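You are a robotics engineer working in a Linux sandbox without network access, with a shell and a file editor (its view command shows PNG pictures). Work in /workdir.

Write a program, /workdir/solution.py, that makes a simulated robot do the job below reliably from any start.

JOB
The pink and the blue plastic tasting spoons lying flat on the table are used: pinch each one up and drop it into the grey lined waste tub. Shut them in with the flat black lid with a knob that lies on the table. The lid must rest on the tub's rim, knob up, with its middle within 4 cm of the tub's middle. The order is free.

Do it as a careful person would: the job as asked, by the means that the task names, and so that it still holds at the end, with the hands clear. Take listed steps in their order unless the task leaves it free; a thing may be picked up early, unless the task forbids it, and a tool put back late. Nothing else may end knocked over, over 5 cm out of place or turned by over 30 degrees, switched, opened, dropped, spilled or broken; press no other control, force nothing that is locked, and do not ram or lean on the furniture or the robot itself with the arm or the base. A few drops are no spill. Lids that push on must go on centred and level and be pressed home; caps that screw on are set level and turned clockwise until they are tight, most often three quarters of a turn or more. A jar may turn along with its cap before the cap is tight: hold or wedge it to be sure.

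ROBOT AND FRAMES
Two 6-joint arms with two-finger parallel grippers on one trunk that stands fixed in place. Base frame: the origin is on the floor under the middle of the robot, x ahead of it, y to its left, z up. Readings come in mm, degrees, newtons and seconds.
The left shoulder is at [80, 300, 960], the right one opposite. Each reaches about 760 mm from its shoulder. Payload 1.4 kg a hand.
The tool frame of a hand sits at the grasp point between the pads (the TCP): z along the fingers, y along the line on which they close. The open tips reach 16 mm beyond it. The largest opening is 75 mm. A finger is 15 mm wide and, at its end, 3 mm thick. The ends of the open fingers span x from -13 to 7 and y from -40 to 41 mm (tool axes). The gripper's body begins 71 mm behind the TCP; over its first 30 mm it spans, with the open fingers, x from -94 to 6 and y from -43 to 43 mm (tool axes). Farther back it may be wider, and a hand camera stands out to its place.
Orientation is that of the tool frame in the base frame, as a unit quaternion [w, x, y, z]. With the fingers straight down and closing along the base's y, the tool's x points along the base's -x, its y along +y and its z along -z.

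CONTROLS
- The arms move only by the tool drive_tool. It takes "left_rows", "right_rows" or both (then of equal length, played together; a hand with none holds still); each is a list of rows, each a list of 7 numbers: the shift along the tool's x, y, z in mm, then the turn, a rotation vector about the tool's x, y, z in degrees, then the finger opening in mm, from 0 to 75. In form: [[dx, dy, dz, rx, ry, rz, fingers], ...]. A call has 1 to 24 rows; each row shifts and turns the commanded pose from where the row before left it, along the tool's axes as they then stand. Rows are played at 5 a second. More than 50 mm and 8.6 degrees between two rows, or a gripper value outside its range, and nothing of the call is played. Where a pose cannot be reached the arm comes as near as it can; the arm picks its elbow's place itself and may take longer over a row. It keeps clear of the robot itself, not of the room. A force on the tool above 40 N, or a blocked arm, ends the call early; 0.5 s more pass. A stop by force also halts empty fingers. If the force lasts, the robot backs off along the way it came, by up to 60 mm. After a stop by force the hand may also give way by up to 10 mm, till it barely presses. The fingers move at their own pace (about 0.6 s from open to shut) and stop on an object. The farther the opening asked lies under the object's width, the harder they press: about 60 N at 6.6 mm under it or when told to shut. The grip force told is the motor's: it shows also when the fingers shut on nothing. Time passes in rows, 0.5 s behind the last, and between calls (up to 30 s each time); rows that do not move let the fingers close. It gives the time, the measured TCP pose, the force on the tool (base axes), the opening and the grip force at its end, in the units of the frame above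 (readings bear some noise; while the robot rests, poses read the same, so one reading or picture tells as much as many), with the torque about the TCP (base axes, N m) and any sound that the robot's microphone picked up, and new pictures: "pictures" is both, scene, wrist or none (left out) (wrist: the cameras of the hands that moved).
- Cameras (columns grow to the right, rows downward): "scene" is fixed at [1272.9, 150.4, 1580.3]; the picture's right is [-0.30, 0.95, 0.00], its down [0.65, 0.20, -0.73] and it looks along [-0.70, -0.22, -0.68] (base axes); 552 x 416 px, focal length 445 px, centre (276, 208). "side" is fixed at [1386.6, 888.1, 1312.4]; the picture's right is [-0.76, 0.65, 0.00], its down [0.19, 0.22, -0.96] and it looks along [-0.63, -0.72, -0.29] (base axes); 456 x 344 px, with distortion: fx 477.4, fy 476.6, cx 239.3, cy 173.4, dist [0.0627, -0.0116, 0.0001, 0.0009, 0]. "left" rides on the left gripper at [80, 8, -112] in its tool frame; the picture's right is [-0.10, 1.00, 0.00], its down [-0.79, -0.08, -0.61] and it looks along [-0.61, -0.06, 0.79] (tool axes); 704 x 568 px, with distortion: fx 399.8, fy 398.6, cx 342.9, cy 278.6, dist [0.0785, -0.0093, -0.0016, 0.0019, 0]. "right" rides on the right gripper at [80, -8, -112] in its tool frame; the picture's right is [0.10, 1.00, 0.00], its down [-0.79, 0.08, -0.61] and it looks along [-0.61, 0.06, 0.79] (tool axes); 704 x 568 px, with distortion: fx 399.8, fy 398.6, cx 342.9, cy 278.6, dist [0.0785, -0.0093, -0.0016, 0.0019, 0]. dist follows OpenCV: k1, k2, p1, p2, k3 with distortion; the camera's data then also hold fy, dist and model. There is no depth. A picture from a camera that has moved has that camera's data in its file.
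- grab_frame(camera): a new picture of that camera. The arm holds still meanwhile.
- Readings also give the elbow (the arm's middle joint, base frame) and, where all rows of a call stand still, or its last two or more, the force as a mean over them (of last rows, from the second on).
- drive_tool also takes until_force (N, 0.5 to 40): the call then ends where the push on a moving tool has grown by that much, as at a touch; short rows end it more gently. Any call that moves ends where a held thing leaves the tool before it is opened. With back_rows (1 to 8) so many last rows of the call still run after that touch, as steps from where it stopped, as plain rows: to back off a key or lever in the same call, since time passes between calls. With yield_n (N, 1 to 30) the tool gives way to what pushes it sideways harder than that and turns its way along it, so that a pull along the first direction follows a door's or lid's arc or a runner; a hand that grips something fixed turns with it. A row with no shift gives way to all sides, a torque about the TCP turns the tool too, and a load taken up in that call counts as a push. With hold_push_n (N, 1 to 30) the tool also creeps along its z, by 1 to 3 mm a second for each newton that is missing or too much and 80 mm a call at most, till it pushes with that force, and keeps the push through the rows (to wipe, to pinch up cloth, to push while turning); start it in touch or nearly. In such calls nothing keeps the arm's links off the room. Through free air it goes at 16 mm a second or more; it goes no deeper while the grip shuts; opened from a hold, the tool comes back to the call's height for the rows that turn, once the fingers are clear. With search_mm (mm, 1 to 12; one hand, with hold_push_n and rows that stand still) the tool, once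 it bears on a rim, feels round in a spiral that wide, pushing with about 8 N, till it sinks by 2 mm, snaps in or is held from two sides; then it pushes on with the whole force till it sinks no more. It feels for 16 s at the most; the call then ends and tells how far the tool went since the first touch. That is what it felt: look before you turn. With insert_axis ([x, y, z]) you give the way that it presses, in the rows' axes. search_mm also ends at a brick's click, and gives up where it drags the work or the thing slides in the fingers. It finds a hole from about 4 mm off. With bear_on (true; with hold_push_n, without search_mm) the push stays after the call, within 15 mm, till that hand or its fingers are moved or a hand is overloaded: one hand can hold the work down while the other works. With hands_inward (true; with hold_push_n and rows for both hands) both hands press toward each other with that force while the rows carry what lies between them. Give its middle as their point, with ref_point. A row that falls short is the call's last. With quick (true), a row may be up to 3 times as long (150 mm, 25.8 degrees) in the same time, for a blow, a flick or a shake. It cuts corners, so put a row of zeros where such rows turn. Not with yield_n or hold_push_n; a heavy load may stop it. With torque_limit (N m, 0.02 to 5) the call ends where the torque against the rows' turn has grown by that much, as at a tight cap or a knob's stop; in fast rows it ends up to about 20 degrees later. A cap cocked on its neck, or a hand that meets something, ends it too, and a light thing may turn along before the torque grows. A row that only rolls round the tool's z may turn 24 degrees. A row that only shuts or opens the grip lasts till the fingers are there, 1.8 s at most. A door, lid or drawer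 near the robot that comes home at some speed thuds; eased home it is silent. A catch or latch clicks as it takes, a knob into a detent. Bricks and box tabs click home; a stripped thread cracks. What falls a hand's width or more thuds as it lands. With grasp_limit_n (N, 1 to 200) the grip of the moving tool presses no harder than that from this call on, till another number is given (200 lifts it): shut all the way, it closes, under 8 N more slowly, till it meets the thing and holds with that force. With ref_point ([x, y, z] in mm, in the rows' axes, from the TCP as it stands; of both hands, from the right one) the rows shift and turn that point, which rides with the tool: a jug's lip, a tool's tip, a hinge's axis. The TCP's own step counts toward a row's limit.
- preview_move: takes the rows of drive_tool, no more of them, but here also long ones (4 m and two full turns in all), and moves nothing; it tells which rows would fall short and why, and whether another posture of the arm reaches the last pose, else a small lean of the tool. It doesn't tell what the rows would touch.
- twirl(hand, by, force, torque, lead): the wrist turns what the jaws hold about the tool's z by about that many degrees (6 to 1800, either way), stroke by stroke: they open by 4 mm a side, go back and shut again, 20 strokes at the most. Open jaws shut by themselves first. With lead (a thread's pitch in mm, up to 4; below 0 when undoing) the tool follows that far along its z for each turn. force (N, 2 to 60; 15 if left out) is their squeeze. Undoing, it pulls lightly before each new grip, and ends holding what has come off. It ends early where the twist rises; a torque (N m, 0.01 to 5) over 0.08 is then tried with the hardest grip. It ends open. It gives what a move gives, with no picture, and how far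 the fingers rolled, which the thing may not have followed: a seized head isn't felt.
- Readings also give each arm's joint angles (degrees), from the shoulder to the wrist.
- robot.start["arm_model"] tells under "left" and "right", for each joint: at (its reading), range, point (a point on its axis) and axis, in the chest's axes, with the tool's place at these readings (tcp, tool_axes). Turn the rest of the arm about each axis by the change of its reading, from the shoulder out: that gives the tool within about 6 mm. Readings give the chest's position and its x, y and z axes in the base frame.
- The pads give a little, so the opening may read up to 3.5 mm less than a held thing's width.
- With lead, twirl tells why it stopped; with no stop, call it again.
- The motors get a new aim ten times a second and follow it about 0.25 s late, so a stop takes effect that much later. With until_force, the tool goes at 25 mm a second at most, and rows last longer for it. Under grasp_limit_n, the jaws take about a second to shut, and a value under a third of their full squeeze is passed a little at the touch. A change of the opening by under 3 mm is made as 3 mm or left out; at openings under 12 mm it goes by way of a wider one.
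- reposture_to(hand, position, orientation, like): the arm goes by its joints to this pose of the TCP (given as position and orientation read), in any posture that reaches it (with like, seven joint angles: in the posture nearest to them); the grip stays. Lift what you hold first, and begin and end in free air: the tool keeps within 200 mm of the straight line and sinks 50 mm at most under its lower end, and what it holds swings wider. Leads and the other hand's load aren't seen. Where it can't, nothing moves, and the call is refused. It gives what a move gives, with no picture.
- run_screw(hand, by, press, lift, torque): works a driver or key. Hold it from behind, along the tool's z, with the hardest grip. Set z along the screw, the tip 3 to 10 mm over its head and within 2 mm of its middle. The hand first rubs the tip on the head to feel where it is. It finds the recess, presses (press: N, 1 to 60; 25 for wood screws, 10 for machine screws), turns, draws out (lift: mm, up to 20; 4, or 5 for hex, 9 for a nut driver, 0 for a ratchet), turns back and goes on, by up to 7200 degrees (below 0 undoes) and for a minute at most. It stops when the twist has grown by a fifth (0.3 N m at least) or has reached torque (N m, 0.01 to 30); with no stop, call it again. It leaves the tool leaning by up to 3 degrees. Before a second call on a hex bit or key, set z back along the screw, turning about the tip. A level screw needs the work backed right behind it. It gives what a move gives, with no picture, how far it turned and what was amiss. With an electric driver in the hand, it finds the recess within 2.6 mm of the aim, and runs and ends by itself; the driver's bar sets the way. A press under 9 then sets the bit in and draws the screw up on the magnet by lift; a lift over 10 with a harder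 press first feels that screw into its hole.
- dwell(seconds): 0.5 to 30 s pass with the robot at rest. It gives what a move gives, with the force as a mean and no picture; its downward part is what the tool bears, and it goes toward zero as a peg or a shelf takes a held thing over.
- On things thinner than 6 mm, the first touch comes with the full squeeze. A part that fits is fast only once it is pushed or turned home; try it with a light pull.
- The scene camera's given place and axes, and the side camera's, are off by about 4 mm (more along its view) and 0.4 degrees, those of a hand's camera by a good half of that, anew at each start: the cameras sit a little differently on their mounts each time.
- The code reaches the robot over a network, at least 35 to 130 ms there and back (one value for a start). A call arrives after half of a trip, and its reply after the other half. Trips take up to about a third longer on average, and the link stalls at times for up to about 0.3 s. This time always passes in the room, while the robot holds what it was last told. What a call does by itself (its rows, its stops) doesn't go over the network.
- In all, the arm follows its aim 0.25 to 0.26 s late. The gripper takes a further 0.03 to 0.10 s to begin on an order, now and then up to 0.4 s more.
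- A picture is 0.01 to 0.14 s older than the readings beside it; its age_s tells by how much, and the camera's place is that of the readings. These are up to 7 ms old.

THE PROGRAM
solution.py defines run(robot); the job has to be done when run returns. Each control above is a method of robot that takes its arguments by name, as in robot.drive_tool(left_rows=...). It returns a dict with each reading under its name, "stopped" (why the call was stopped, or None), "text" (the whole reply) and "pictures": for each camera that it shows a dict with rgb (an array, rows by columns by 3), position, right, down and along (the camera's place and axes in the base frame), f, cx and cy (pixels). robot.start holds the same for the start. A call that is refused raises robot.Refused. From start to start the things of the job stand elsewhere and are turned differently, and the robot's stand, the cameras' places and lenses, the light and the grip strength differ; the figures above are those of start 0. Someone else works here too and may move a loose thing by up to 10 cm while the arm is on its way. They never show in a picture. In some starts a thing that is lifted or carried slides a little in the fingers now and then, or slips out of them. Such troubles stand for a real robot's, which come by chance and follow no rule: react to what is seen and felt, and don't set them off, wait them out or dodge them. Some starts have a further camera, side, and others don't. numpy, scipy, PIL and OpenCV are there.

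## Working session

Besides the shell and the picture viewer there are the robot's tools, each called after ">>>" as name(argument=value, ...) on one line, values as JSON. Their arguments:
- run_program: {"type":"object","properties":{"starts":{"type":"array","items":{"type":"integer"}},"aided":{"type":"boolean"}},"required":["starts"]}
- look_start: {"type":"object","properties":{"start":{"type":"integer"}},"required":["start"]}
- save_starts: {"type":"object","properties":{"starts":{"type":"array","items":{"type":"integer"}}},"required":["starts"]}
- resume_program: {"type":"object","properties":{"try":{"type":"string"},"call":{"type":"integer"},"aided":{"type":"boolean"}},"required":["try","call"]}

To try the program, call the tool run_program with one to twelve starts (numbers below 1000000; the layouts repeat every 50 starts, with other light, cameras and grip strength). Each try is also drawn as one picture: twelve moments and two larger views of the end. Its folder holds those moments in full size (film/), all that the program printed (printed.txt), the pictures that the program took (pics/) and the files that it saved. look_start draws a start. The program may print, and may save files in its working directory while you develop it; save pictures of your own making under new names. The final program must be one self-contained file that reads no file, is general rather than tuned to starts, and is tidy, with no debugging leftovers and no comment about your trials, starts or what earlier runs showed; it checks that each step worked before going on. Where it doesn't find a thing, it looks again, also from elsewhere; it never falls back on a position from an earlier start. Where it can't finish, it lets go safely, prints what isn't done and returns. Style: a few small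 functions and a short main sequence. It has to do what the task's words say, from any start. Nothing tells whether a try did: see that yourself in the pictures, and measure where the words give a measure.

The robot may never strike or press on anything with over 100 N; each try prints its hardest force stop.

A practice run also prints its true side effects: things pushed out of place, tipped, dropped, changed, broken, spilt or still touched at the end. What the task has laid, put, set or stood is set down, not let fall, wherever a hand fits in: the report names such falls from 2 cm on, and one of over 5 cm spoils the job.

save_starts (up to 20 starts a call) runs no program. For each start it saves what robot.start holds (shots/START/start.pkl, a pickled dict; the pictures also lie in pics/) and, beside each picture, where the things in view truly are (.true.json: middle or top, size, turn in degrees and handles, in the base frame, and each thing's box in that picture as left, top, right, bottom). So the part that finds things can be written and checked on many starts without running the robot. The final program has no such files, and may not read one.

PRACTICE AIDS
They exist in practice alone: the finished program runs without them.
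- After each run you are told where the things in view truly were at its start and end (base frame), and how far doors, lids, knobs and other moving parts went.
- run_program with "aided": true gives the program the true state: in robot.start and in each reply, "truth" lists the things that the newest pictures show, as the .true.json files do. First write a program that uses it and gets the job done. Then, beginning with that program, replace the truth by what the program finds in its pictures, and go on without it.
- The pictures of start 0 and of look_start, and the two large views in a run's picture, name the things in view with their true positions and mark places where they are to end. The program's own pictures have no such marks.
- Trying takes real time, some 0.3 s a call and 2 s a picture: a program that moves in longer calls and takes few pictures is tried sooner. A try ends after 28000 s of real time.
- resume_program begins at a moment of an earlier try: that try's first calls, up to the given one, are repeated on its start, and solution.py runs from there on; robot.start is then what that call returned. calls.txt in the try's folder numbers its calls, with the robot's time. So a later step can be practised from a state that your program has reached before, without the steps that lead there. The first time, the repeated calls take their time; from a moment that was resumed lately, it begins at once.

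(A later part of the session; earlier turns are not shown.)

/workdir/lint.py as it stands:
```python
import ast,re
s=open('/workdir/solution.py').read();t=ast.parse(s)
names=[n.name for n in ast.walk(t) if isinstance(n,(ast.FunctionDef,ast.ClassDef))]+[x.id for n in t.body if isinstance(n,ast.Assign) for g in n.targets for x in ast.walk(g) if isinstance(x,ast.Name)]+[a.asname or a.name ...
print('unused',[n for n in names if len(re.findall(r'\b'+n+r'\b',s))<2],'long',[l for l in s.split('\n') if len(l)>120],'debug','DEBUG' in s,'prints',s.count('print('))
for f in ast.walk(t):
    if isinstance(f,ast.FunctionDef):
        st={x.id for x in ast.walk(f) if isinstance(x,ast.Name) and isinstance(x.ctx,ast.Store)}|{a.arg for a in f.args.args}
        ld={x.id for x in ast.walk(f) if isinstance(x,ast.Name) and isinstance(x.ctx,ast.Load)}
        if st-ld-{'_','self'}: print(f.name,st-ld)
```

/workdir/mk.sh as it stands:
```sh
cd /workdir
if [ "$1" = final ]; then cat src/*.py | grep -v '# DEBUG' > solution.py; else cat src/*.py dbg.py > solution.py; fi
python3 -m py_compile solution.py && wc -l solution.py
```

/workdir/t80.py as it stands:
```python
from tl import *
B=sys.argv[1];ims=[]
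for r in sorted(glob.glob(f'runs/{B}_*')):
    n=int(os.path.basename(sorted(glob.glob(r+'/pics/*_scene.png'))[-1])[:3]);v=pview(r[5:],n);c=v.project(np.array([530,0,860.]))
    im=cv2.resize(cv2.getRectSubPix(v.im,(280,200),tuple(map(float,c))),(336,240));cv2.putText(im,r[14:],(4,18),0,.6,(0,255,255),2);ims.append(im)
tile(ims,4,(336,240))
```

>>> run_program(starts=[654408,318603], aided=true)

```text
start 654408: the program ran to its end; ended at 222 s after 145 calls; force stops 0; side effects: none; picture: runs/044_start654408/film.png
truly, at the start (base frame, mm): tasting spoon middle [236.0, 210.0, 752.0], turned -59.0 degrees; lined waste tub middle [492.0, -16.0, 810.0], turned 45.0 degrees; tasting spoon middle [398.0, 339.0, 752.0], turned 5.0 degrees; chocolate hopper lid middle [704.0, -262.0, 774.0], turned 106.0 degrees; blue striped paper cup middle [258.0, 385.0, 786.0], turned 105.0 degrees; tasting spoon middle [327.0, 532.0, 752.0], turned -40.0 degrees; pink striped paper cup middle [187.0, 456.0, 786.0], turned 55.0 degrees; small white ice cream cup middle [682.0, 449.0, 804.0], turned -100.0 degrees; paper cup middle [117.0, 527.0, 786.0], turned 5.0 degrees; green striped paper cup middle [194.0, 605.0, 786.0], turned -155.0 degrees
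truly, at the end (base frame, mm): tasting spoon middle [475.0, -42.0, 756.0], turned -25.0 degrees; lined waste tub middle [492.0, -16.0, 810.0], turned 45.0 degrees; tasting spoon middle [498.0, -29.0, 756.0], turned -20.0 degrees; chocolate hopper lid middle [491.0, -20.0, 884.0], turned 134.0 degrees; tasting spoon middle [327.0, 532.0, 752.0], turned -40.0 degrees; green striped paper cup middle [194.0, 605.0, 786.0], turned -155.0 degrees; pink striped paper cup middle [187.0, 456.0, 786.0], turned 55.0 degrees; blue striped paper cup middle [258.0, 385.0, 786.0], turned 105.0 degrees; paper cup middle [117.0, 527.0, 786.0], turned 5.0 degrees; paper cup middle [127.0, 679.0, 786.0], turned 155.0 degrees; serving tray middle [286.0, 781.0, 758.0], turned -43.0 degrees; paper cup middle [49.0, 601.0, 786.0], turned -45.0 degrees; small white ice cream cup middle [682.0, 449.0, 804.0], turned -100.0 degrees
truly, parts that move: kitchen scale tare button slides from 0 (shut) to 2 (open) mm: -0 at the start, -0 to -0 on the way, -0 at the end
Pinch pink left [-10.   0.   0.   0.] 6.2
Pinch blue left [-10.   0.   0.   4.] 6.2
Carry right 2 [90.  0. 48.] 0
Knob right 31.7 [ 3.9 -2.   3.9] 0.71
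Trouble: the lid is not in the right hand
Carry right 2 [90.  0. 44.] 0
Knob right 31.6 [5.4 3.9 4.4] 0.65
Done: both spoons are in the tub and the lid is on it.
calls 146

start 318603: the program ran to its end; ended at 375 s after 236 calls; force stops 0; side effects: none; picture: runs/044_start318603/film.png
truly, at the start (base frame, mm): tasting spoon middle [529.0, 289.0, 752.0], turned -49.0 degrees; lined waste tub middle [442.0, 60.0, 810.0], turned 0.0 degrees; tasting spoon middle [698.0, 179.0, 752.0], turned 175.0 degrees; chocolate hopper lid middle [459.0, -266.0, 774.0], turned -27.0 degrees; sundae bowl middle [440.0, -570.0, 773.0], turned -90.0 degrees; blue striped paper cup middle [655.0, 440.0, 786.0], turned 60.0 degrees; data lead plug middle [728.0, -265.0, 753.0], turned -165.0 degrees; pink striped paper cup middle [655.0, 540.0, 786.0], turned 10.0 degrees; data lead plug middle [756.0, -452.0, 753.0], turned -140.0 degrees; sundae bowl middle [440.0, -705.0, 773.0], turned -90.0 degrees; kitchen scale middle [700.0, -590.0, 759.0], turned -90.0 degrees; paper cup middle [655.0, 640.0, 786.0], turned -40.0 degrees
truly, at the end (base frame, mm): tasting spoon middle [435.0, 58.0, 756.0], turned 117.0 degrees; lined waste tub middle [442.0, 60.0, 810.0], turned 0.0 degrees; tasting spoon middle [412.0, 74.0, 760.0], turned -113.0 degrees; chocolate hopper lid middle [440.0, 70.0, 884.0], turned -91.0 degrees; sundae bowl middle [440.0, -570.0, 773.0], turned -90.0 degrees; sundae bowl middle [440.0, -705.0, 773.0], turned -90.0 degrees; blue striped paper cup middle [655.0, 440.0, 786.0], turned 60.0 degrees; measuring jug middle [470.0, -910.0, 822.0], turned -70.0 degrees; dial middle [630.0, -770.0, 798.0], turned to 0.0 degrees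 (shut 0.0, open 355.0); kitchen timer middle [630.0, -770.0, 767.0], turned -90.0 degrees; kitchen scale middle [700.0, -590.0, 759.0], turned -90.0 degrees
truly, parts that move: dial turns from 0 (shut) to 355 (open) degrees: 0 at the start, 0 to 0 on the way, 0 at the end; kitchen scale tare button slides from 0 (shut) to 2 (open) mm: -0 at the start, -0 to -0 on the way, -0 at the end
Trouble: the pink spoon is not where it was seen
Pinch pink left [-10. 166.   0.  -8.] 6.9
Pinch blue left [  6. 180.   0.  40.] 5.9
Carry right 0 [-90.  -0.  24.] 0
Knob right 31.7 [-1.5  0.8  1.8] 0.73
Carry left 0 [-90.  -0.  12.] 0
Trouble: the knob is not where it was seen
Carry left 0 [-90.  -0.  12.] 0
Trouble: the knob is not where it was seen
Carry left 0 [-90.  -0.  12.] 0
Trouble: the knob is not where it was seen
Carry left 0 [-90.  -0.  12.] 0
Knob left 31.7 [-0.2  0.3 -1.7] 0.53
Done: both spoons are in the tub and the lid is on it.
calls 237
```

```bash
cd /workdir; cp final_v6.py solution.py; for r in runs/044_*; do echo $r; grep -E "# knob|TRUE r lid|TRUE e tub|stop" $r/trace.txt | tr -s ' ' | sed 's/TRUE spoon[^;]*;//g' | cut -c1-130; done
```

```text
runs/044_start318603
10 grab_frame scene  TRUE e tub [442.0, 60.0, 810.0] 0.0 0;  TRUE r lid [459.0, -266.0, 774.0] -27.0 0;
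 # knob [ 448.8 -235. 754.7 152.6 -1.5 -1.3] 0.73
148 grab_frame scene TRUE r lid [408.0, 42.0, 935.0] -90.0 6;
161 grab_frame scene  TRUE r lid [411.0, 68.0, 882.0] -90.0 3;
 # knob [424.9 84.5 864.7 90.4 -3.4 -3.9] 0.51
 # knob [431.9 84.8 854.7 90.7 -2.6 -5.7] 0.52
 # knob [428.7 85.1 859.9 90.4 -2.9 -3.8] 0.55
 # knob [423.5 85.6 864.2 90.6 -2.9 -2.2] 0.53
218 grab_frame scene TRUE r lid [444.0, 52.0, 940.0] -89.0 4;
235 grab_frame scene TRUE r lid [440.0, 70.0, 884.0] -91.0 3;
runs/044_start654408
10 grab_frame scene  TRUE e tub [492.0, -16.0, 810.0] 45.0 0;  TRUE r lid [704.0, -262.0, 774.0] 106.0 0; 
 # knob [ 710.3 -288.7 739.1 287.2 -1.1 -0.1] 0.71
99 t=152 r n=9 [ 701.4 -272.4 947.1 17.1 -0.7 51.2] w=0.0 g=43 F=[3.8, -0.9, -0.3] ['stopped in row 8 (right hand): the held thing
101 grab_frame scene TRUE r lid [691.0, -262.0, 774.0] 107.0 0;
 # knob [ 699.4 -286.9 735.3 288.8 -1.5 0.7] 0.65
129 grab_frame scene TRUE r lid [489.0, -39.0, 919.0] 134.0 3;
144 grab_frame scene  TRUE r lid [491.0, -20.0, 884.0] 134.0 3;
```

```bash
cd /workdir; sh mk.sh final; cmp solution.py final_v7.py && echo same; python3 lint.py; diff final_v6.py solution.py
```

```text
978 solution.py
same
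unused ['run'] long [] debug False prints 3
914c914
<     check(fit > 0.42 and apart(seen, outline) < 28, "the knob is not where it was seen")
---
>     check(fit > (0.42 if apart(seen, outline) < 28 else 0.58), "the knob is not where it was seen")
```

>>> run_program(starts=[802776,516438,640669,329321,231610,12223,230132,953106,548454,485464,335559,669197], aided=false)

```text
start 802776: the program ran to its end; ended at 229 s after 132 calls; force stops 0; side effects: none; picture: runs/045_start802776/film.png
truly, at the start (base frame, mm): tasting spoon middle [482.0, 296.0, 752.0], turned -54.0 degrees; lined waste tub middle [483.0, 100.0, 810.0], turned 0.0 degrees; tasting spoon middle [596.0, 343.0, 752.0], turned -26.0 degrees; chocolate hopper lid middle [536.0, -239.0, 774.0], turned -169.0 degrees; sundae bowl middle [440.0, -570.0, 773.0], turned -90.0 degrees; blue striped paper cup middle [655.0, 440.0, 786.0], turned 60.0 degrees; data lead plug middle [728.0, -265.0, 753.0], turned -165.0 degrees; pink striped paper cup middle [655.0, 540.0, 786.0], turned 10.0 degrees; data lead plug middle [756.0, -452.0, 753.0], turned -140.0 degrees; sundae bowl middle [440.0, -705.0, 773.0], turned -90.0 degrees; kitchen scale middle [700.0, -590.0, 759.0], turned -90.0 degrees; paper cup middle [655.0, 640.0, 786.0], turned -40.0 degrees
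truly, at the end (base frame, mm): tasting spoon middle [489.0, 108.0, 766.0], turned 168.0 degrees; lined waste tub middle [483.0, 100.0, 810.0], turned 0.0 degrees; tasting spoon middle [438.0, 134.0, 756.0], turned 10.0 degrees; chocolate hopper lid middle [483.0, 106.0, 884.0], turned -87.0 degrees; sundae bowl middle [440.0, -570.0, 773.0], turned -90.0 degrees; sundae bowl middle [440.0, -705.0, 773.0], turned -90.0 degrees; pink striped paper cup middle [655.0, 540.0, 786.0], turned 10.0 degrees; paper cup middle [655.0, 640.0, 786.0], turned -40.0 degrees; blue striped paper cup middle [655.0, 440.0, 786.0], turned 60.0 degrees; measuring jug middle [470.0, -910.0, 822.0], turned -70.0 degrees; dial middle [630.0, -770.0, 798.0], turned to 0.0 degrees (shut 0.0, open 355.0); kitchen timer middle [630.0, -770.0, 767.0], turned -90.0 degrees; kitchen scale middle [700.0, -590.0, 759.0], turned -90.0 degrees; paper cup middle [660.0, 740.0, 786.0], turned -90.0 degrees
truly, parts that move: dial turns from 0 (shut) to 355 (open) degrees: 0 at the start, 0 to 0 on the way, 0 at the end; kitchen scale tare button slides from 0 (shut) to 2 (open) mm: -0 at the start, -0 to -0 on the way, -0 at the end
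Done: both spoons are in the tub and the lid is on it.

start 516438: the program ran to its end; ended at 206 s after 125 calls; force stops 0; side effects: none; picture: runs/045_start516438/film.png
truly, at the start (base frame, mm): tasting spoon middle [314.0, 82.0, 752.0], turned 167.0 degrees; lined waste tub middle [561.0, -6.0, 810.0], turned 45.0 degrees; tasting spoon middle [364.0, 229.0, 752.0], turned 88.0 degrees; chocolate hopper lid middle [653.0, -245.0, 774.0], turned 119.0 degrees; blue striped paper cup middle [293.0, 350.0, 786.0], turned 105.0 degrees; tasting spoon middle [362.0, 496.0, 752.0], turned -40.0 degrees; pink striped paper cup middle [223.0, 421.0, 786.0], turned 55.0 degrees; paper cup middle [152.0, 491.0, 786.0], turned 5.0 degrees; green striped paper cup middle [230.0, 569.0, 786.0], turned -155.0 degrees; small white ice cream cup middle [718.0, 414.0, 804.0], turned -100.0 degrees; paper cup middle [85.0, 566.0, 786.0], turned -45.0 degrees; paper cup middle [163.0, 643.0, 786.0], turned 155.0 degrees
truly, at the end (base frame, mm): tasting spoon middle [556.0, -21.0, 756.0], turned 165.0 degrees; lined waste tub middle [561.0, -6.0, 810.0], turned 45.0 degrees; tasting spoon middle [572.0, -17.0, 761.0], turned -169.0 degrees; chocolate hopper lid middle [558.0, -3.0, 884.0], turned 134.0 degrees; green striped paper cup middle [230.0, 569.0, 786.0], turned -155.0 degrees; tasting spoon middle [362.0, 496.0, 752.0], turned -40.0 degrees; pink striped paper cup middle [223.0, 421.0, 786.0], turned 55.0 degrees; paper cup middle [163.0, 643.0, 786.0], turned 155.0 degrees; paper cup middle [152.0, 491.0, 786.0], turned 5.0 degrees; blue striped paper cup middle [293.0, 350.0, 786.0], turned 105.0 degrees; serving tray middle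 [322.0, 746.0, 758.0], turned -43.0 degrees; paper cup middle [85.0, 566.0, 786.0], turned -45.0 degrees
Done: both spoons are in the tub and the lid is on it.

start 640669: the program ran to its end; ended at 221 s after 131 calls; force stops 0; side effects: none; picture: runs/045_start640669/film.png
truly, at the start (base frame, mm): tasting spoon middle [307.0, 284.0, 752.0], turned -57.0 degrees; lined waste tub middle [441.0, 17.0, 810.0], turned 45.0 degrees; tasting spoon middle [373.0, 333.0, 752.0], turned 156.0 degrees; chocolate hopper lid middle [706.0, -159.0, 774.0], turned 74.0 degrees; blue striped paper cup middle [293.0, 421.0, 786.0], turned 105.0 degrees; pink striped paper cup middle [223.0, 491.0, 786.0], turned 55.0 degrees; tasting spoon middle [362.0, 567.0, 752.0], turned -40.0 degrees; paper cup middle [152.0, 562.0, 786.0], turned 5.0 degrees; small white ice cream cup middle [718.0, 484.0, 804.0], turned -100.0 degrees; green striped paper cup middle [230.0, 640.0, 786.0], turned -155.0 degrees
truly, at the end (base frame, mm): tasting spoon middle [441.0, -20.0, 756.0], turned 5.0 degrees; lined waste tub middle [441.0, 17.0, 810.0], turned 45.0 degrees; tasting spoon middle [465.0, 1.0, 756.0], turned -174.0 degrees; chocolate hopper lid middle [438.0, 17.0, 884.0], turned 137.0 degrees; green striped paper cup middle [230.0, 640.0, 786.0], turned -155.0 degrees; pink striped paper cup middle [223.0, 491.0, 786.0], turned 55.0 degrees; tasting spoon middle [362.0, 567.0, 752.0], turned -40.0 degrees; blue striped paper cup middle [293.0, 421.0, 786.0], turned 105.0 degrees; paper cup middle [152.0, 562.0, 786.0], turned 5.0 degrees; paper cup middle [163.0, 714.0, 786.0], turned 155.0 degrees; paper cup middle [85.0, 636.0, 786.0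], turned -45.0 degrees; serving tray middle [322.0, 817.0, 758.0], turned -43.0 degrees; small white ice cream cup middle [718.0, 484.0, 804.0], turned -100.0 degrees
Done: both spoons are in the tub and the lid is on it.

start 329321: the program ran to its end; ended at 215 s after 131 calls; force stops 0; side effects: none; picture: runs/045_start329321/film.png
truly, at the start (base frame, mm): tasting spoon middle [325.0, 124.0, 752.0], turned -143.0 degrees; lined waste tub middle [603.0, -7.0, 810.0], turned 45.0 degrees; tasting spoon middle [513.0, 182.0, 752.0], turned -81.0 degrees; chocolate hopper lid middle [736.0, -281.0, 774.0], turned -84.0 degrees; blue striped paper cup middle [329.0, 385.0, 786.0], turned 105.0 degrees; pink striped paper cup middle [258.0, 456.0, 786.0], turned 55.0 degrees; tasting spoon middle [397.0, 532.0, 752.0], turned -40.0 degrees; paper cup middle [187.0, 527.0, 786.0], turned 5.0 degrees; green striped paper cup middle [265.0, 605.0, 786.0], turned -155.0 degrees; small white ice cream cup middle [753.0, 449.0, 804.0], turned -100.0 degrees; paper cup middle [120.0, 601.0, 786.0], turned -45.0 degrees; paper cup middle [198.0, 679.0, 786.0], turned 155.0 degrees
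truly, at the end (base frame, mm): tasting spoon middle [574.0, -48.0, 756.0], turned 135.0 degrees; lined waste tub middle [603.0, -7.0, 810.0], turned 45.0 degrees; tasting spoon middle [561.0, -17.0, 761.0], turned 0.0 degrees; chocolate hopper lid middle [598.0, -10.0, 884.0], turned -46.0 degrees; green striped paper cup middle [265.0, 605.0, 786.0], turned -155.0 degrees; pink striped paper cup middle [258.0, 456.0, 786.0], turned 55.0 degrees; paper cup middle [187.0, 527.0, 786.0], turned 5.0 degrees; tasting spoon middle [397.0, 532.0, 752.0], turned -40.0 degrees; paper cup middle [198.0, 679.0, 786.0], turned 155.0 degrees; blue striped paper cup middle [329.0, 385.0, 786.0], turned 105.0 degrees; paper cup middle [120.0, 601.0, 786.0], turned -45.0 degrees; serving tray middle [357.0, 781.0, 758.0], turned -43.0 degrees
truly, parts that move: kitchen scale tare button slides from 0 (shut) to 2 (open) mm: -0 at the start, -0 to -0 on the way, -0 at the end
Done: both spoons are in the tub and the lid is on it.

start 231610: the program ran to its end; ended at 259 s after 158 calls; force stops 0; side effects: none; picture: runs/045_start231610/film.png
truly, at the start (base frame, mm): tasting spoon middle [458.0, 166.0, 752.0], turned -26.0 degrees; lined waste tub middle [493.0, 22.0, 810.0], turned 0.0 degrees; tasting spoon middle [659.0, 195.0, 752.0], turned 108.0 degrees; chocolate hopper lid middle [584.0, -262.0, 774.0], turned -18.0 degrees; blue striped paper cup middle [705.0, 390.0, 786.0], turned 60.0 degrees; sundae bowl middle [490.0, -620.0, 773.0], turned -90.0 degrees; pink striped paper cup middle [705.0, 490.0, 786.0], turned 10.0 degrees; data lead plug middle [778.0, -315.0, 753.0], turned -165.0 degrees; paper cup middle [705.0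, 590.0, 786.0], turned -40.0 degrees
truly, at the end (base frame, mm): tasting spoon middle [475.0, 14.0, 756.0], turned -69.0 degrees; lined waste tub middle [493.0, 22.0, 810.0], turned 0.0 degrees; tasting spoon middle [479.0, 38.0, 758.0], turned 116.0 degrees; chocolate hopper lid middle [498.0, 20.0, 884.0], turned -89.0 degrees; sundae bowl middle [490.0, -620.0, 773.0], turned -90.0 degrees; sundae bowl middle [490.0, -755.0, 773.0], turned -90.0 degrees; kitchen scale tare button middle [664.0, -695.0, 769.0], slid to -0.0 (shut 0.0, open 2.0); pink striped paper cup middle [705.0, 490.0, 786.0], turned 10.0 degrees
truly, parts that move: kitchen scale tare button slides from 0 (shut) to 2 (open) mm: -0 at the start, -0 to -0 on the way, -0 at the end
Trouble: the blue spoon is not in the left hand
Done: both spoons are in the tub and the lid is on it.

start 12223: the program ran to its end; ended at 226 s after 139 calls; force stops 0; side effects: none; picture: runs/045_start12223/film.png
truly, at the start (base frame, mm): tasting spoon middle [310.0, 209.0, 752.0], turned 72.0 degrees; lined waste tub middle [473.0, 10.0, 810.0], turned 45.0 degrees; tasting spoon middle [409.0, 268.0, 752.0], turned -85.0 degrees; chocolate hopper lid middle [637.0, -210.0, 774.0], turned -98.0 degrees; blue striped paper cup middle [258.0, 385.0, 786.0], turned 105.0 degrees; tasting spoon middle [327.0, 532.0, 752.0], turned -40.0 degrees; pink striped paper cup middle [187.0, 456.0, 786.0], turned 55.0 degrees; small white ice cream cup middle [682.0, 449.0, 804.0], turned -100.0 degrees; paper cup middle [117.0, 527.0, 786.0], turned 5.0 degrees
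truly, at the end (base frame, mm): tasting spoon middle [464.0, 12.0, 756.0], turned -34.0 degrees; lined waste tub middle [473.0, 10.0, 810.0], turned 45.0 degrees; tasting spoon middle [458.0, -16.0, 756.0], turned -34.0 degrees; chocolate hopper lid middle [466.0, 18.0, 884.0], turned -46.0 degrees; tasting spoon middle [327.0, 532.0, 752.0], turned -40.0 degrees; green striped paper cup middle [194.0, 605.0, 786.0], turned -155.0 degrees; pink striped paper cup middle [187.0, 456.0, 786.0], turned 55.0 degrees; blue striped paper cup middle [258.0, 385.0, 786.0], turned 105.0 degrees; paper cup middle [117.0, 527.0, 786.0], turned 5.0 degrees; paper cup middle [127.0, 679.0, 786.0], turned 155.0 degrees; serving tray middle [286.0, 781.0, 758.0], turned -43.0 degrees; paper cup middle [49.0, 601.0, 786.0], turned -45.0 degrees; small white ice cream cup middle [682.0, 449.0, 804.0], turned -100.0 degrees
Trouble: the lid is not in the right hand
Done: both spoons are in the tub and the lid is on it.

start 230132: the program ran to its end; ended at 299 s after 179 calls; force stops 0; side effects: none; picture: runs/045_start230132/film.png
truly, at the start (base frame, mm): tasting spoon middle [432.0, 142.0, 752.0], turned -97.0 degrees; lined waste tub middle [553.0, 23.0, 810.0], turned 45.0 degrees; tasting spoon middle [545.0, 226.0, 752.0], turned 37.0 degrees; chocolate hopper lid middle [747.0, -339.0, 774.0], turned 134.0 degrees; blue striped paper cup middle [329.0, 315.0, 786.0], turned 105.0 degrees; pink striped paper cup middle [258.0, 385.0, 786.0], turned 55.0 degrees; tasting spoon middle [397.0, 461.0, 752.0], turned -40.0 degrees; paper cup middle [187.0, 456.0, 786.0], turned 5.0 degrees; green striped paper cup middle [265.0, 534.0, 786.0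], turned -155.0 degrees; small white ice cream cup middle [753.0, 378.0, 804.0], turned -100.0 degrees; paper cup middle [120.0, 530.0, 786.0], turned -45.0 degrees; paper cup middle [198.0, 608.0, 786.0], turned 155.0 degrees; serving tray middle [357.0, 711.0, 758.0], turned -43.0 degrees
truly, at the end (base frame, mm): tasting spoon middle [552.0, 1.0, 756.0], turned 177.0 degrees; lined waste tub middle [553.0, 23.0, 810.0], turned 45.0 degrees; tasting spoon middle [548.0, 15.0, 759.0], turned -10.0 degrees; chocolate hopper lid middle [558.0, 24.0, 884.0], turned 133.0 degrees; green striped paper cup middle [265.0, 534.0, 786.0], turned -155.0 degrees; paper cup middle [198.0, 608.0, 786.0], turned 155.0 degrees; paper cup middle [187.0, 456.0, 786.0], turned 5.0 degrees; pink striped paper cup middle [258.0, 385.0, 786.0], turned 55.0 degrees; tasting spoon middle [397.0, 461.0, 752.0], turned -40.0 degrees; paper cup middle [120.0, 530.0, 786.0], turned -45.0 degrees; serving tray middle [357.0, 711.0, 758.0], turned -43.0 degrees; blue striped paper cup middle [329.0, 315.0, 786.0], turned 105.0 degrees
Trouble: the blue spoon is not where it was seen
Done: both spoons are in the tub and the lid is on it.

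start 953106: the program ran to its end; ended at 194 s after 117 calls; force stops 0; side effects: none; picture: runs/045_start953106/film.png
truly, at the start (base frame, mm): tasting spoon middle [284.0, -5.0, 752.0], turned -71.0 degrees; lined waste tub middle [485.0, 76.0, 810.0], turned 45.0 degrees; tasting spoon middle [428.0, 248.0, 752.0], turned -35.0 degrees; chocolate hopper lid middle [620.0, -269.0, 774.0], turned -137.0 degrees; blue striped paper cup middle [293.0, 350.0, 786.0], turned 105.0 degrees; tasting spoon middle [362.0, 496.0, 752.0], turned -40.0 degrees; pink striped paper cup middle [223.0, 421.0, 786.0], turned 55.0 degrees; paper cup middle [152.0, 491.0, 786.0], turned 5.0 degrees; green striped paper cup middle [230.0, 569.0, 786.0], turned -155.0 degrees; small white ice cream cup middle [718.0, 414.0, 804.0], turned -100.0 degrees; paper cup middle [163.0, 643.0, 786.0], turned 155.0 degrees
truly, at the end (base frame, mm): tasting spoon middle [521.0, 63.0, 756.0], turned 17.0 degrees; lined waste tub middle [485.0, 76.0, 810.0], turned 45.0 degrees; tasting spoon middle [499.0, 30.0, 756.0], turned 28.0 degrees; chocolate hopper lid middle [483.0, 71.0, 884.0], turned -47.0 degrees; green striped paper cup middle [230.0, 569.0, 786.0], turned -155.0 degrees; tasting spoon middle [362.0, 496.0, 752.0], turned -40.0 degrees; pink striped paper cup middle [223.0, 421.0, 786.0], turned 55.0 degrees; paper cup middle [163.0, 643.0, 786.0], turned 155.0 degrees; paper cup middle [152.0, 491.0, 786.0], turned 5.0 degrees; blue striped paper cup middle [293.0, 350.0, 786.0], turned 105.0 degrees; serving tray middle [322.0, 746.0, 758.0], turned -43.0 degrees
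Done: both spoons are in the tub and the lid is on it.

start 548454: the program ran to its end; ended at 309 s after 191 calls; force stops 0; side effects: none; picture: runs/045_start548454/film.png
truly, at the start (base frame, mm): tasting spoon middle [202.0, 171.0, 752.0], turned 24.0 degrees; lined waste tub middle [533.0, 109.0, 810.0], turned 45.0 degrees; tasting spoon middle [438.0, 204.0, 752.0], turned 32.0 degrees; chocolate hopper lid middle [660.0, -233.0, 774.0], turned -67.0 degrees; blue striped paper cup middle [258.0, 385.0, 786.0], turned 105.0 degrees; small white ice cream cup middle [682.0, 449.0, 804.0], turned -100.0 degrees
truly, at the end (base frame, mm): tasting spoon middle [506.0, 110.0, 756.0], turned 97.0 degrees; lined waste tub middle [533.0, 109.0, 810.0], turned 45.0 degrees; tasting spoon middle [499.0, 134.0, 761.0], turned 60.0 degrees; chocolate hopper lid middle [541.0, 111.0, 884.0], turned -45.0 degrees; tasting spoon middle [327.0, 532.0, 752.0], turned -40.0 degrees; blue striped paper cup middle [258.0, 385.0, 786.0], turned 105.0 degrees
truly, parts that move: kitchen scale tare button slides from 0 (shut) to 2 (open) mm: -0 at the start, -0 to -0 on the way, -0 at the end
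Trouble: the pink spoon is not where it was seen
Trouble: the lid is not in the right hand
Trouble: the lid is not in the right hand
Done: both spoons are in the tub and the lid is on it.

start 485464: the program ran to its end; ended at 330 s after 201 calls; force stops 0; side effects: none; picture: runs/045_start485464/film.png
truly, at the start (base frame, mm): tasting spoon middle [413.0, 102.0, 752.0], turned 112.0 degrees; lined waste tub middle [530.0, -22.0, 810.0], turned 45.0 degrees; tasting spoon middle [357.0, 219.0, 752.0], turned 38.0 degrees; chocolate hopper lid middle [767.0, -235.0, 774.0], turned -100.0 degrees; blue striped paper cup middle [329.0, 385.0, 786.0], turned 105.0 degrees; pink striped paper cup middle [258.0, 456.0, 786.0], turned 55.0 degrees; tasting spoon middle [397.0, 532.0, 752.0], turned -40.0 degrees; paper cup middle [187.0, 527.0, 786.0], turned 5.0 degrees; green striped paper cup middle [265.0, 605.0, 786.0], turned -155.0 degrees; small white ice cream cup middle [753.0, 449.0, 804.0], turned -100.0 degrees; paper cup middle [120.0, 601.0, 786.0], turned -45.0 degrees; paper cup middle [198.0, 679.0, 786.0], turned 155.0 degrees
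truly, at the end (base frame, mm): tasting spoon middle [524.0, -24.0, 756.0], turned 132.0 degrees; lined waste tub middle [530.0, -22.0, 810.0], turned 45.0 degrees; tasting spoon middle [499.0, -57.0, 756.0], turned -73.0 degrees; chocolate hopper lid middle [523.0, -32.0, 883.0], turned -45.0 degrees; green striped paper cup middle [265.0, 605.0, 786.0], turned -155.0 degrees; pink striped paper cup middle [258.0, 456.0, 786.0], turned 55.0 degrees; paper cup middle [187.0, 527.0, 786.0], turned 5.0 degrees; tasting spoon middle [397.0, 532.0, 752.0], turned -40.0 degrees; blue striped paper cup middle [329.0, 385.0, 786.0], turned 105.0 degrees; paper cup middle [198.0, 679.0, 786.0], turned 155.0 degrees; paper cup middle [120.0, 601.0, 786.0], turned -45.0 degrees; serving tray middle [357.0, 781.0, 758.0], turned -43.0 degrees
truly, parts that move: kitchen scale tare button slides from 0 (shut) to 2 (open) mm: -0 at the start, -0 to -0 on the way, -0 at the end
Trouble: the pink spoon is not in the left hand
Done: both spoons are in the tub and the lid is on it.

start 335559: the program ran to its end; ended at 298 s after 185 calls; force stops 0; side effects: none; picture: runs/045_start335559/film.png
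truly, at the start (base frame, mm): tasting spoon middle [225.0, 126.0, 752.0], turned 9.0 degrees; lined waste tub middle [555.0, -22.0, 810.0], turned 45.0 degrees; tasting spoon middle [509.0, 176.0, 752.0], turned -171.0 degrees; chocolate hopper lid middle [754.0, -233.0, 774.0], turned 45.0 degrees; blue striped paper cup middle [293.0, 350.0, 786.0], turned 105.0 degrees; tasting spoon middle [362.0, 496.0, 752.0], turned -40.0 degrees; pink striped paper cup middle [223.0, 421.0, 786.0], turned 55.0 degrees; paper cup middle [152.0, 491.0, 786.0], turned 5.0 degrees; green striped paper cup middle [230.0, 569.0, 786.0], turned -155.0 degrees; small white ice cream cup middle [718.0, 414.0, 804.0], turned -100.0 degrees; paper cup middle [163.0, 643.0, 786.0], turned 155.0 degrees
truly, at the end (base frame, mm): tasting spoon middle [556.0, -47.0, 756.0], turned -13.0 degrees; lined waste tub middle [555.0, -22.0, 810.0], turned 45.0 degrees; tasting spoon middle [611.0, -14.0, 761.0], turned -135.0 degrees; chocolate hopper lid middle [546.0, -22.0, 884.0], turned 135.0 degrees; green striped paper cup middle [230.0, 569.0, 786.0], turned -155.0 degrees; tasting spoon middle [362.0, 496.0, 752.0], turned -40.0 degrees; pink striped paper cup middle [223.0, 421.0, 786.0], turned 55.0 degrees; paper cup middle [163.0, 643.0, 786.0], turned 155.0 degrees; paper cup middle [152.0, 491.0, 786.0], turned 5.0 degrees; blue striped paper cup middle [293.0, 350.0, 786.0], turned 105.0 degrees; serving tray middle [322.0, 746.0, 758.0], turned -43.0 degrees; paper cup middle [85.0, 566.0, 786.0], turned -45.0 degrees; sponge middle [445.0, 912.0, 766.0]
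Trouble: the blue spoon is not where it was seen
Done: both spoons are in the tub and the lid is on it.

start 669197: the program ran to its end; ended at 218 s after 135 calls; force stops 0; side effects: none; picture: runs/045_start669197/film.png
truly, at the start (base frame, mm): tasting spoon middle [407.0, 209.0, 752.0], turned 132.0 degrees; lined waste tub middle [455.0, 17.0, 810.0], turned 0.0 degrees; tasting spoon middle [532.0, 227.0, 752.0], turned -104.0 degrees; chocolate hopper lid middle [515.0, -252.0, 774.0], turned 118.0 degrees; sundae bowl middle [440.0, -570.0, 773.0], turned -90.0 degrees; data lead plug middle [728.0, -265.0, 753.0], turned -165.0 degrees; pink striped paper cup middle [655.0, 540.0, 786.0], turned 10.0 degrees; data lead plug middle [756.0, -452.0, 753.0], turned -140.0 degrees; sundae bowl middle [440.0, -705.0, 773.0], turned -90.0 degrees; kitchen scale middle [700.0, -590.0, 759.0], turned -90.0 degrees
truly, at the end (base frame, mm): tasting spoon middle [447.0, 5.0, 756.0], turned 109.0 degrees; lined waste tub middle [455.0, 17.0, 810.0], turned 0.0 degrees; tasting spoon middle [434.0, -21.0, 759.0], turned -24.0 degrees; chocolate hopper lid middle [444.0, 17.0, 883.0], turned 92.0 degrees; sundae bowl middle [440.0, -570.0, 773.0], turned -90.0 degrees; sundae bowl middle [440.0, -705.0, 773.0], turned -90.0 degrees; measuring jug middle [470.0, -910.0, 822.0], turned -70.0 degrees; dial middle [630.0, -770.0, 798.0], turned to 0.0 degrees (shut 0.0, open 355.0); kitchen timer middle [630.0, -770.0, 767.0], turned -90.0 degrees; kitchen scale middle [700.0, -590.0, 759.0], turned -90.0 degrees
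truly, parts that move: dial turns from 0 (shut) to 355 (open) degrees: 0 at the start, 0 to 0 on the way, 0 at the end; kitchen scale tare button slides from 0 (shut) to 2 (open) mm: -0 at the start, -0 to -0 on the way, -0 at the end
Done: both spoons are in the tub and the lid is on it.
```

```bash
cd /workdir && cmp solution.py final_v7.py && echo same && python3 lint.py; python3 t80.py 045; ls -la v/a.png
```

```text
same
unused ['run'] long [] debug False prints 3
-rw-r--r-- 1 agent agent 1629248 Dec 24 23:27 v/a.png
```

View /workdir/v/a.png

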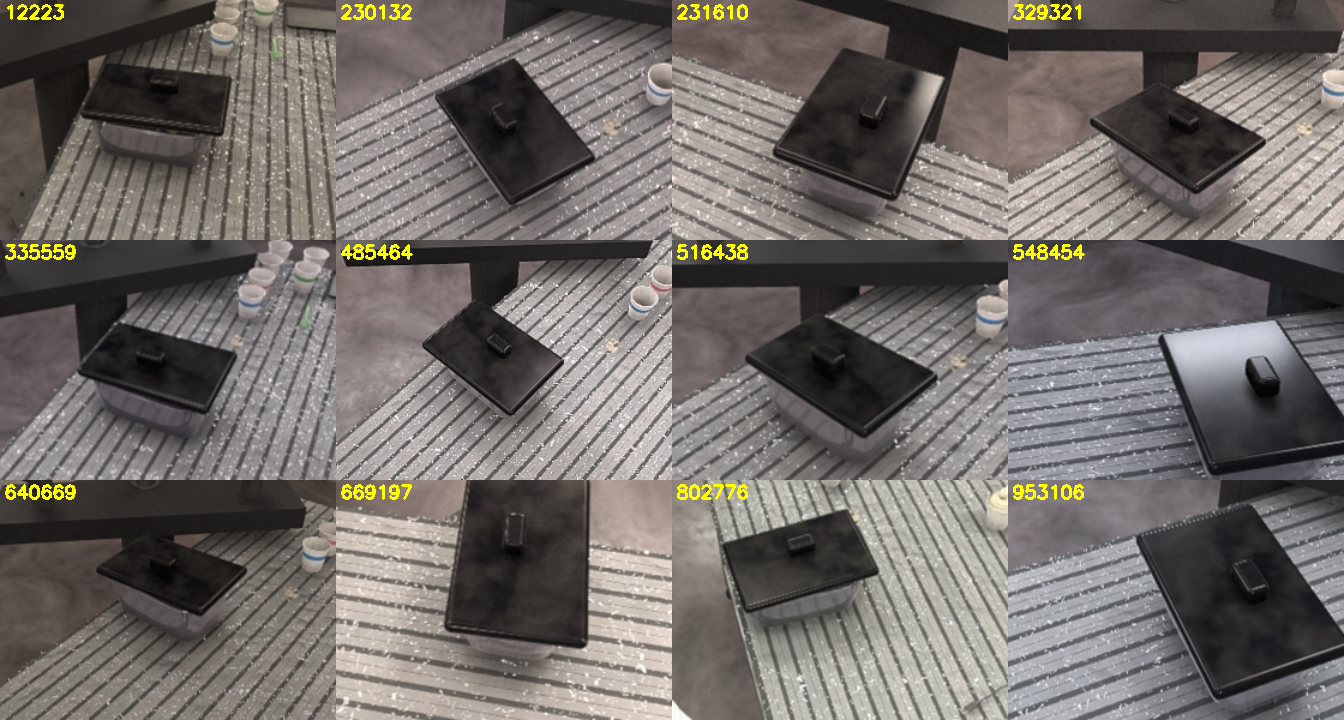

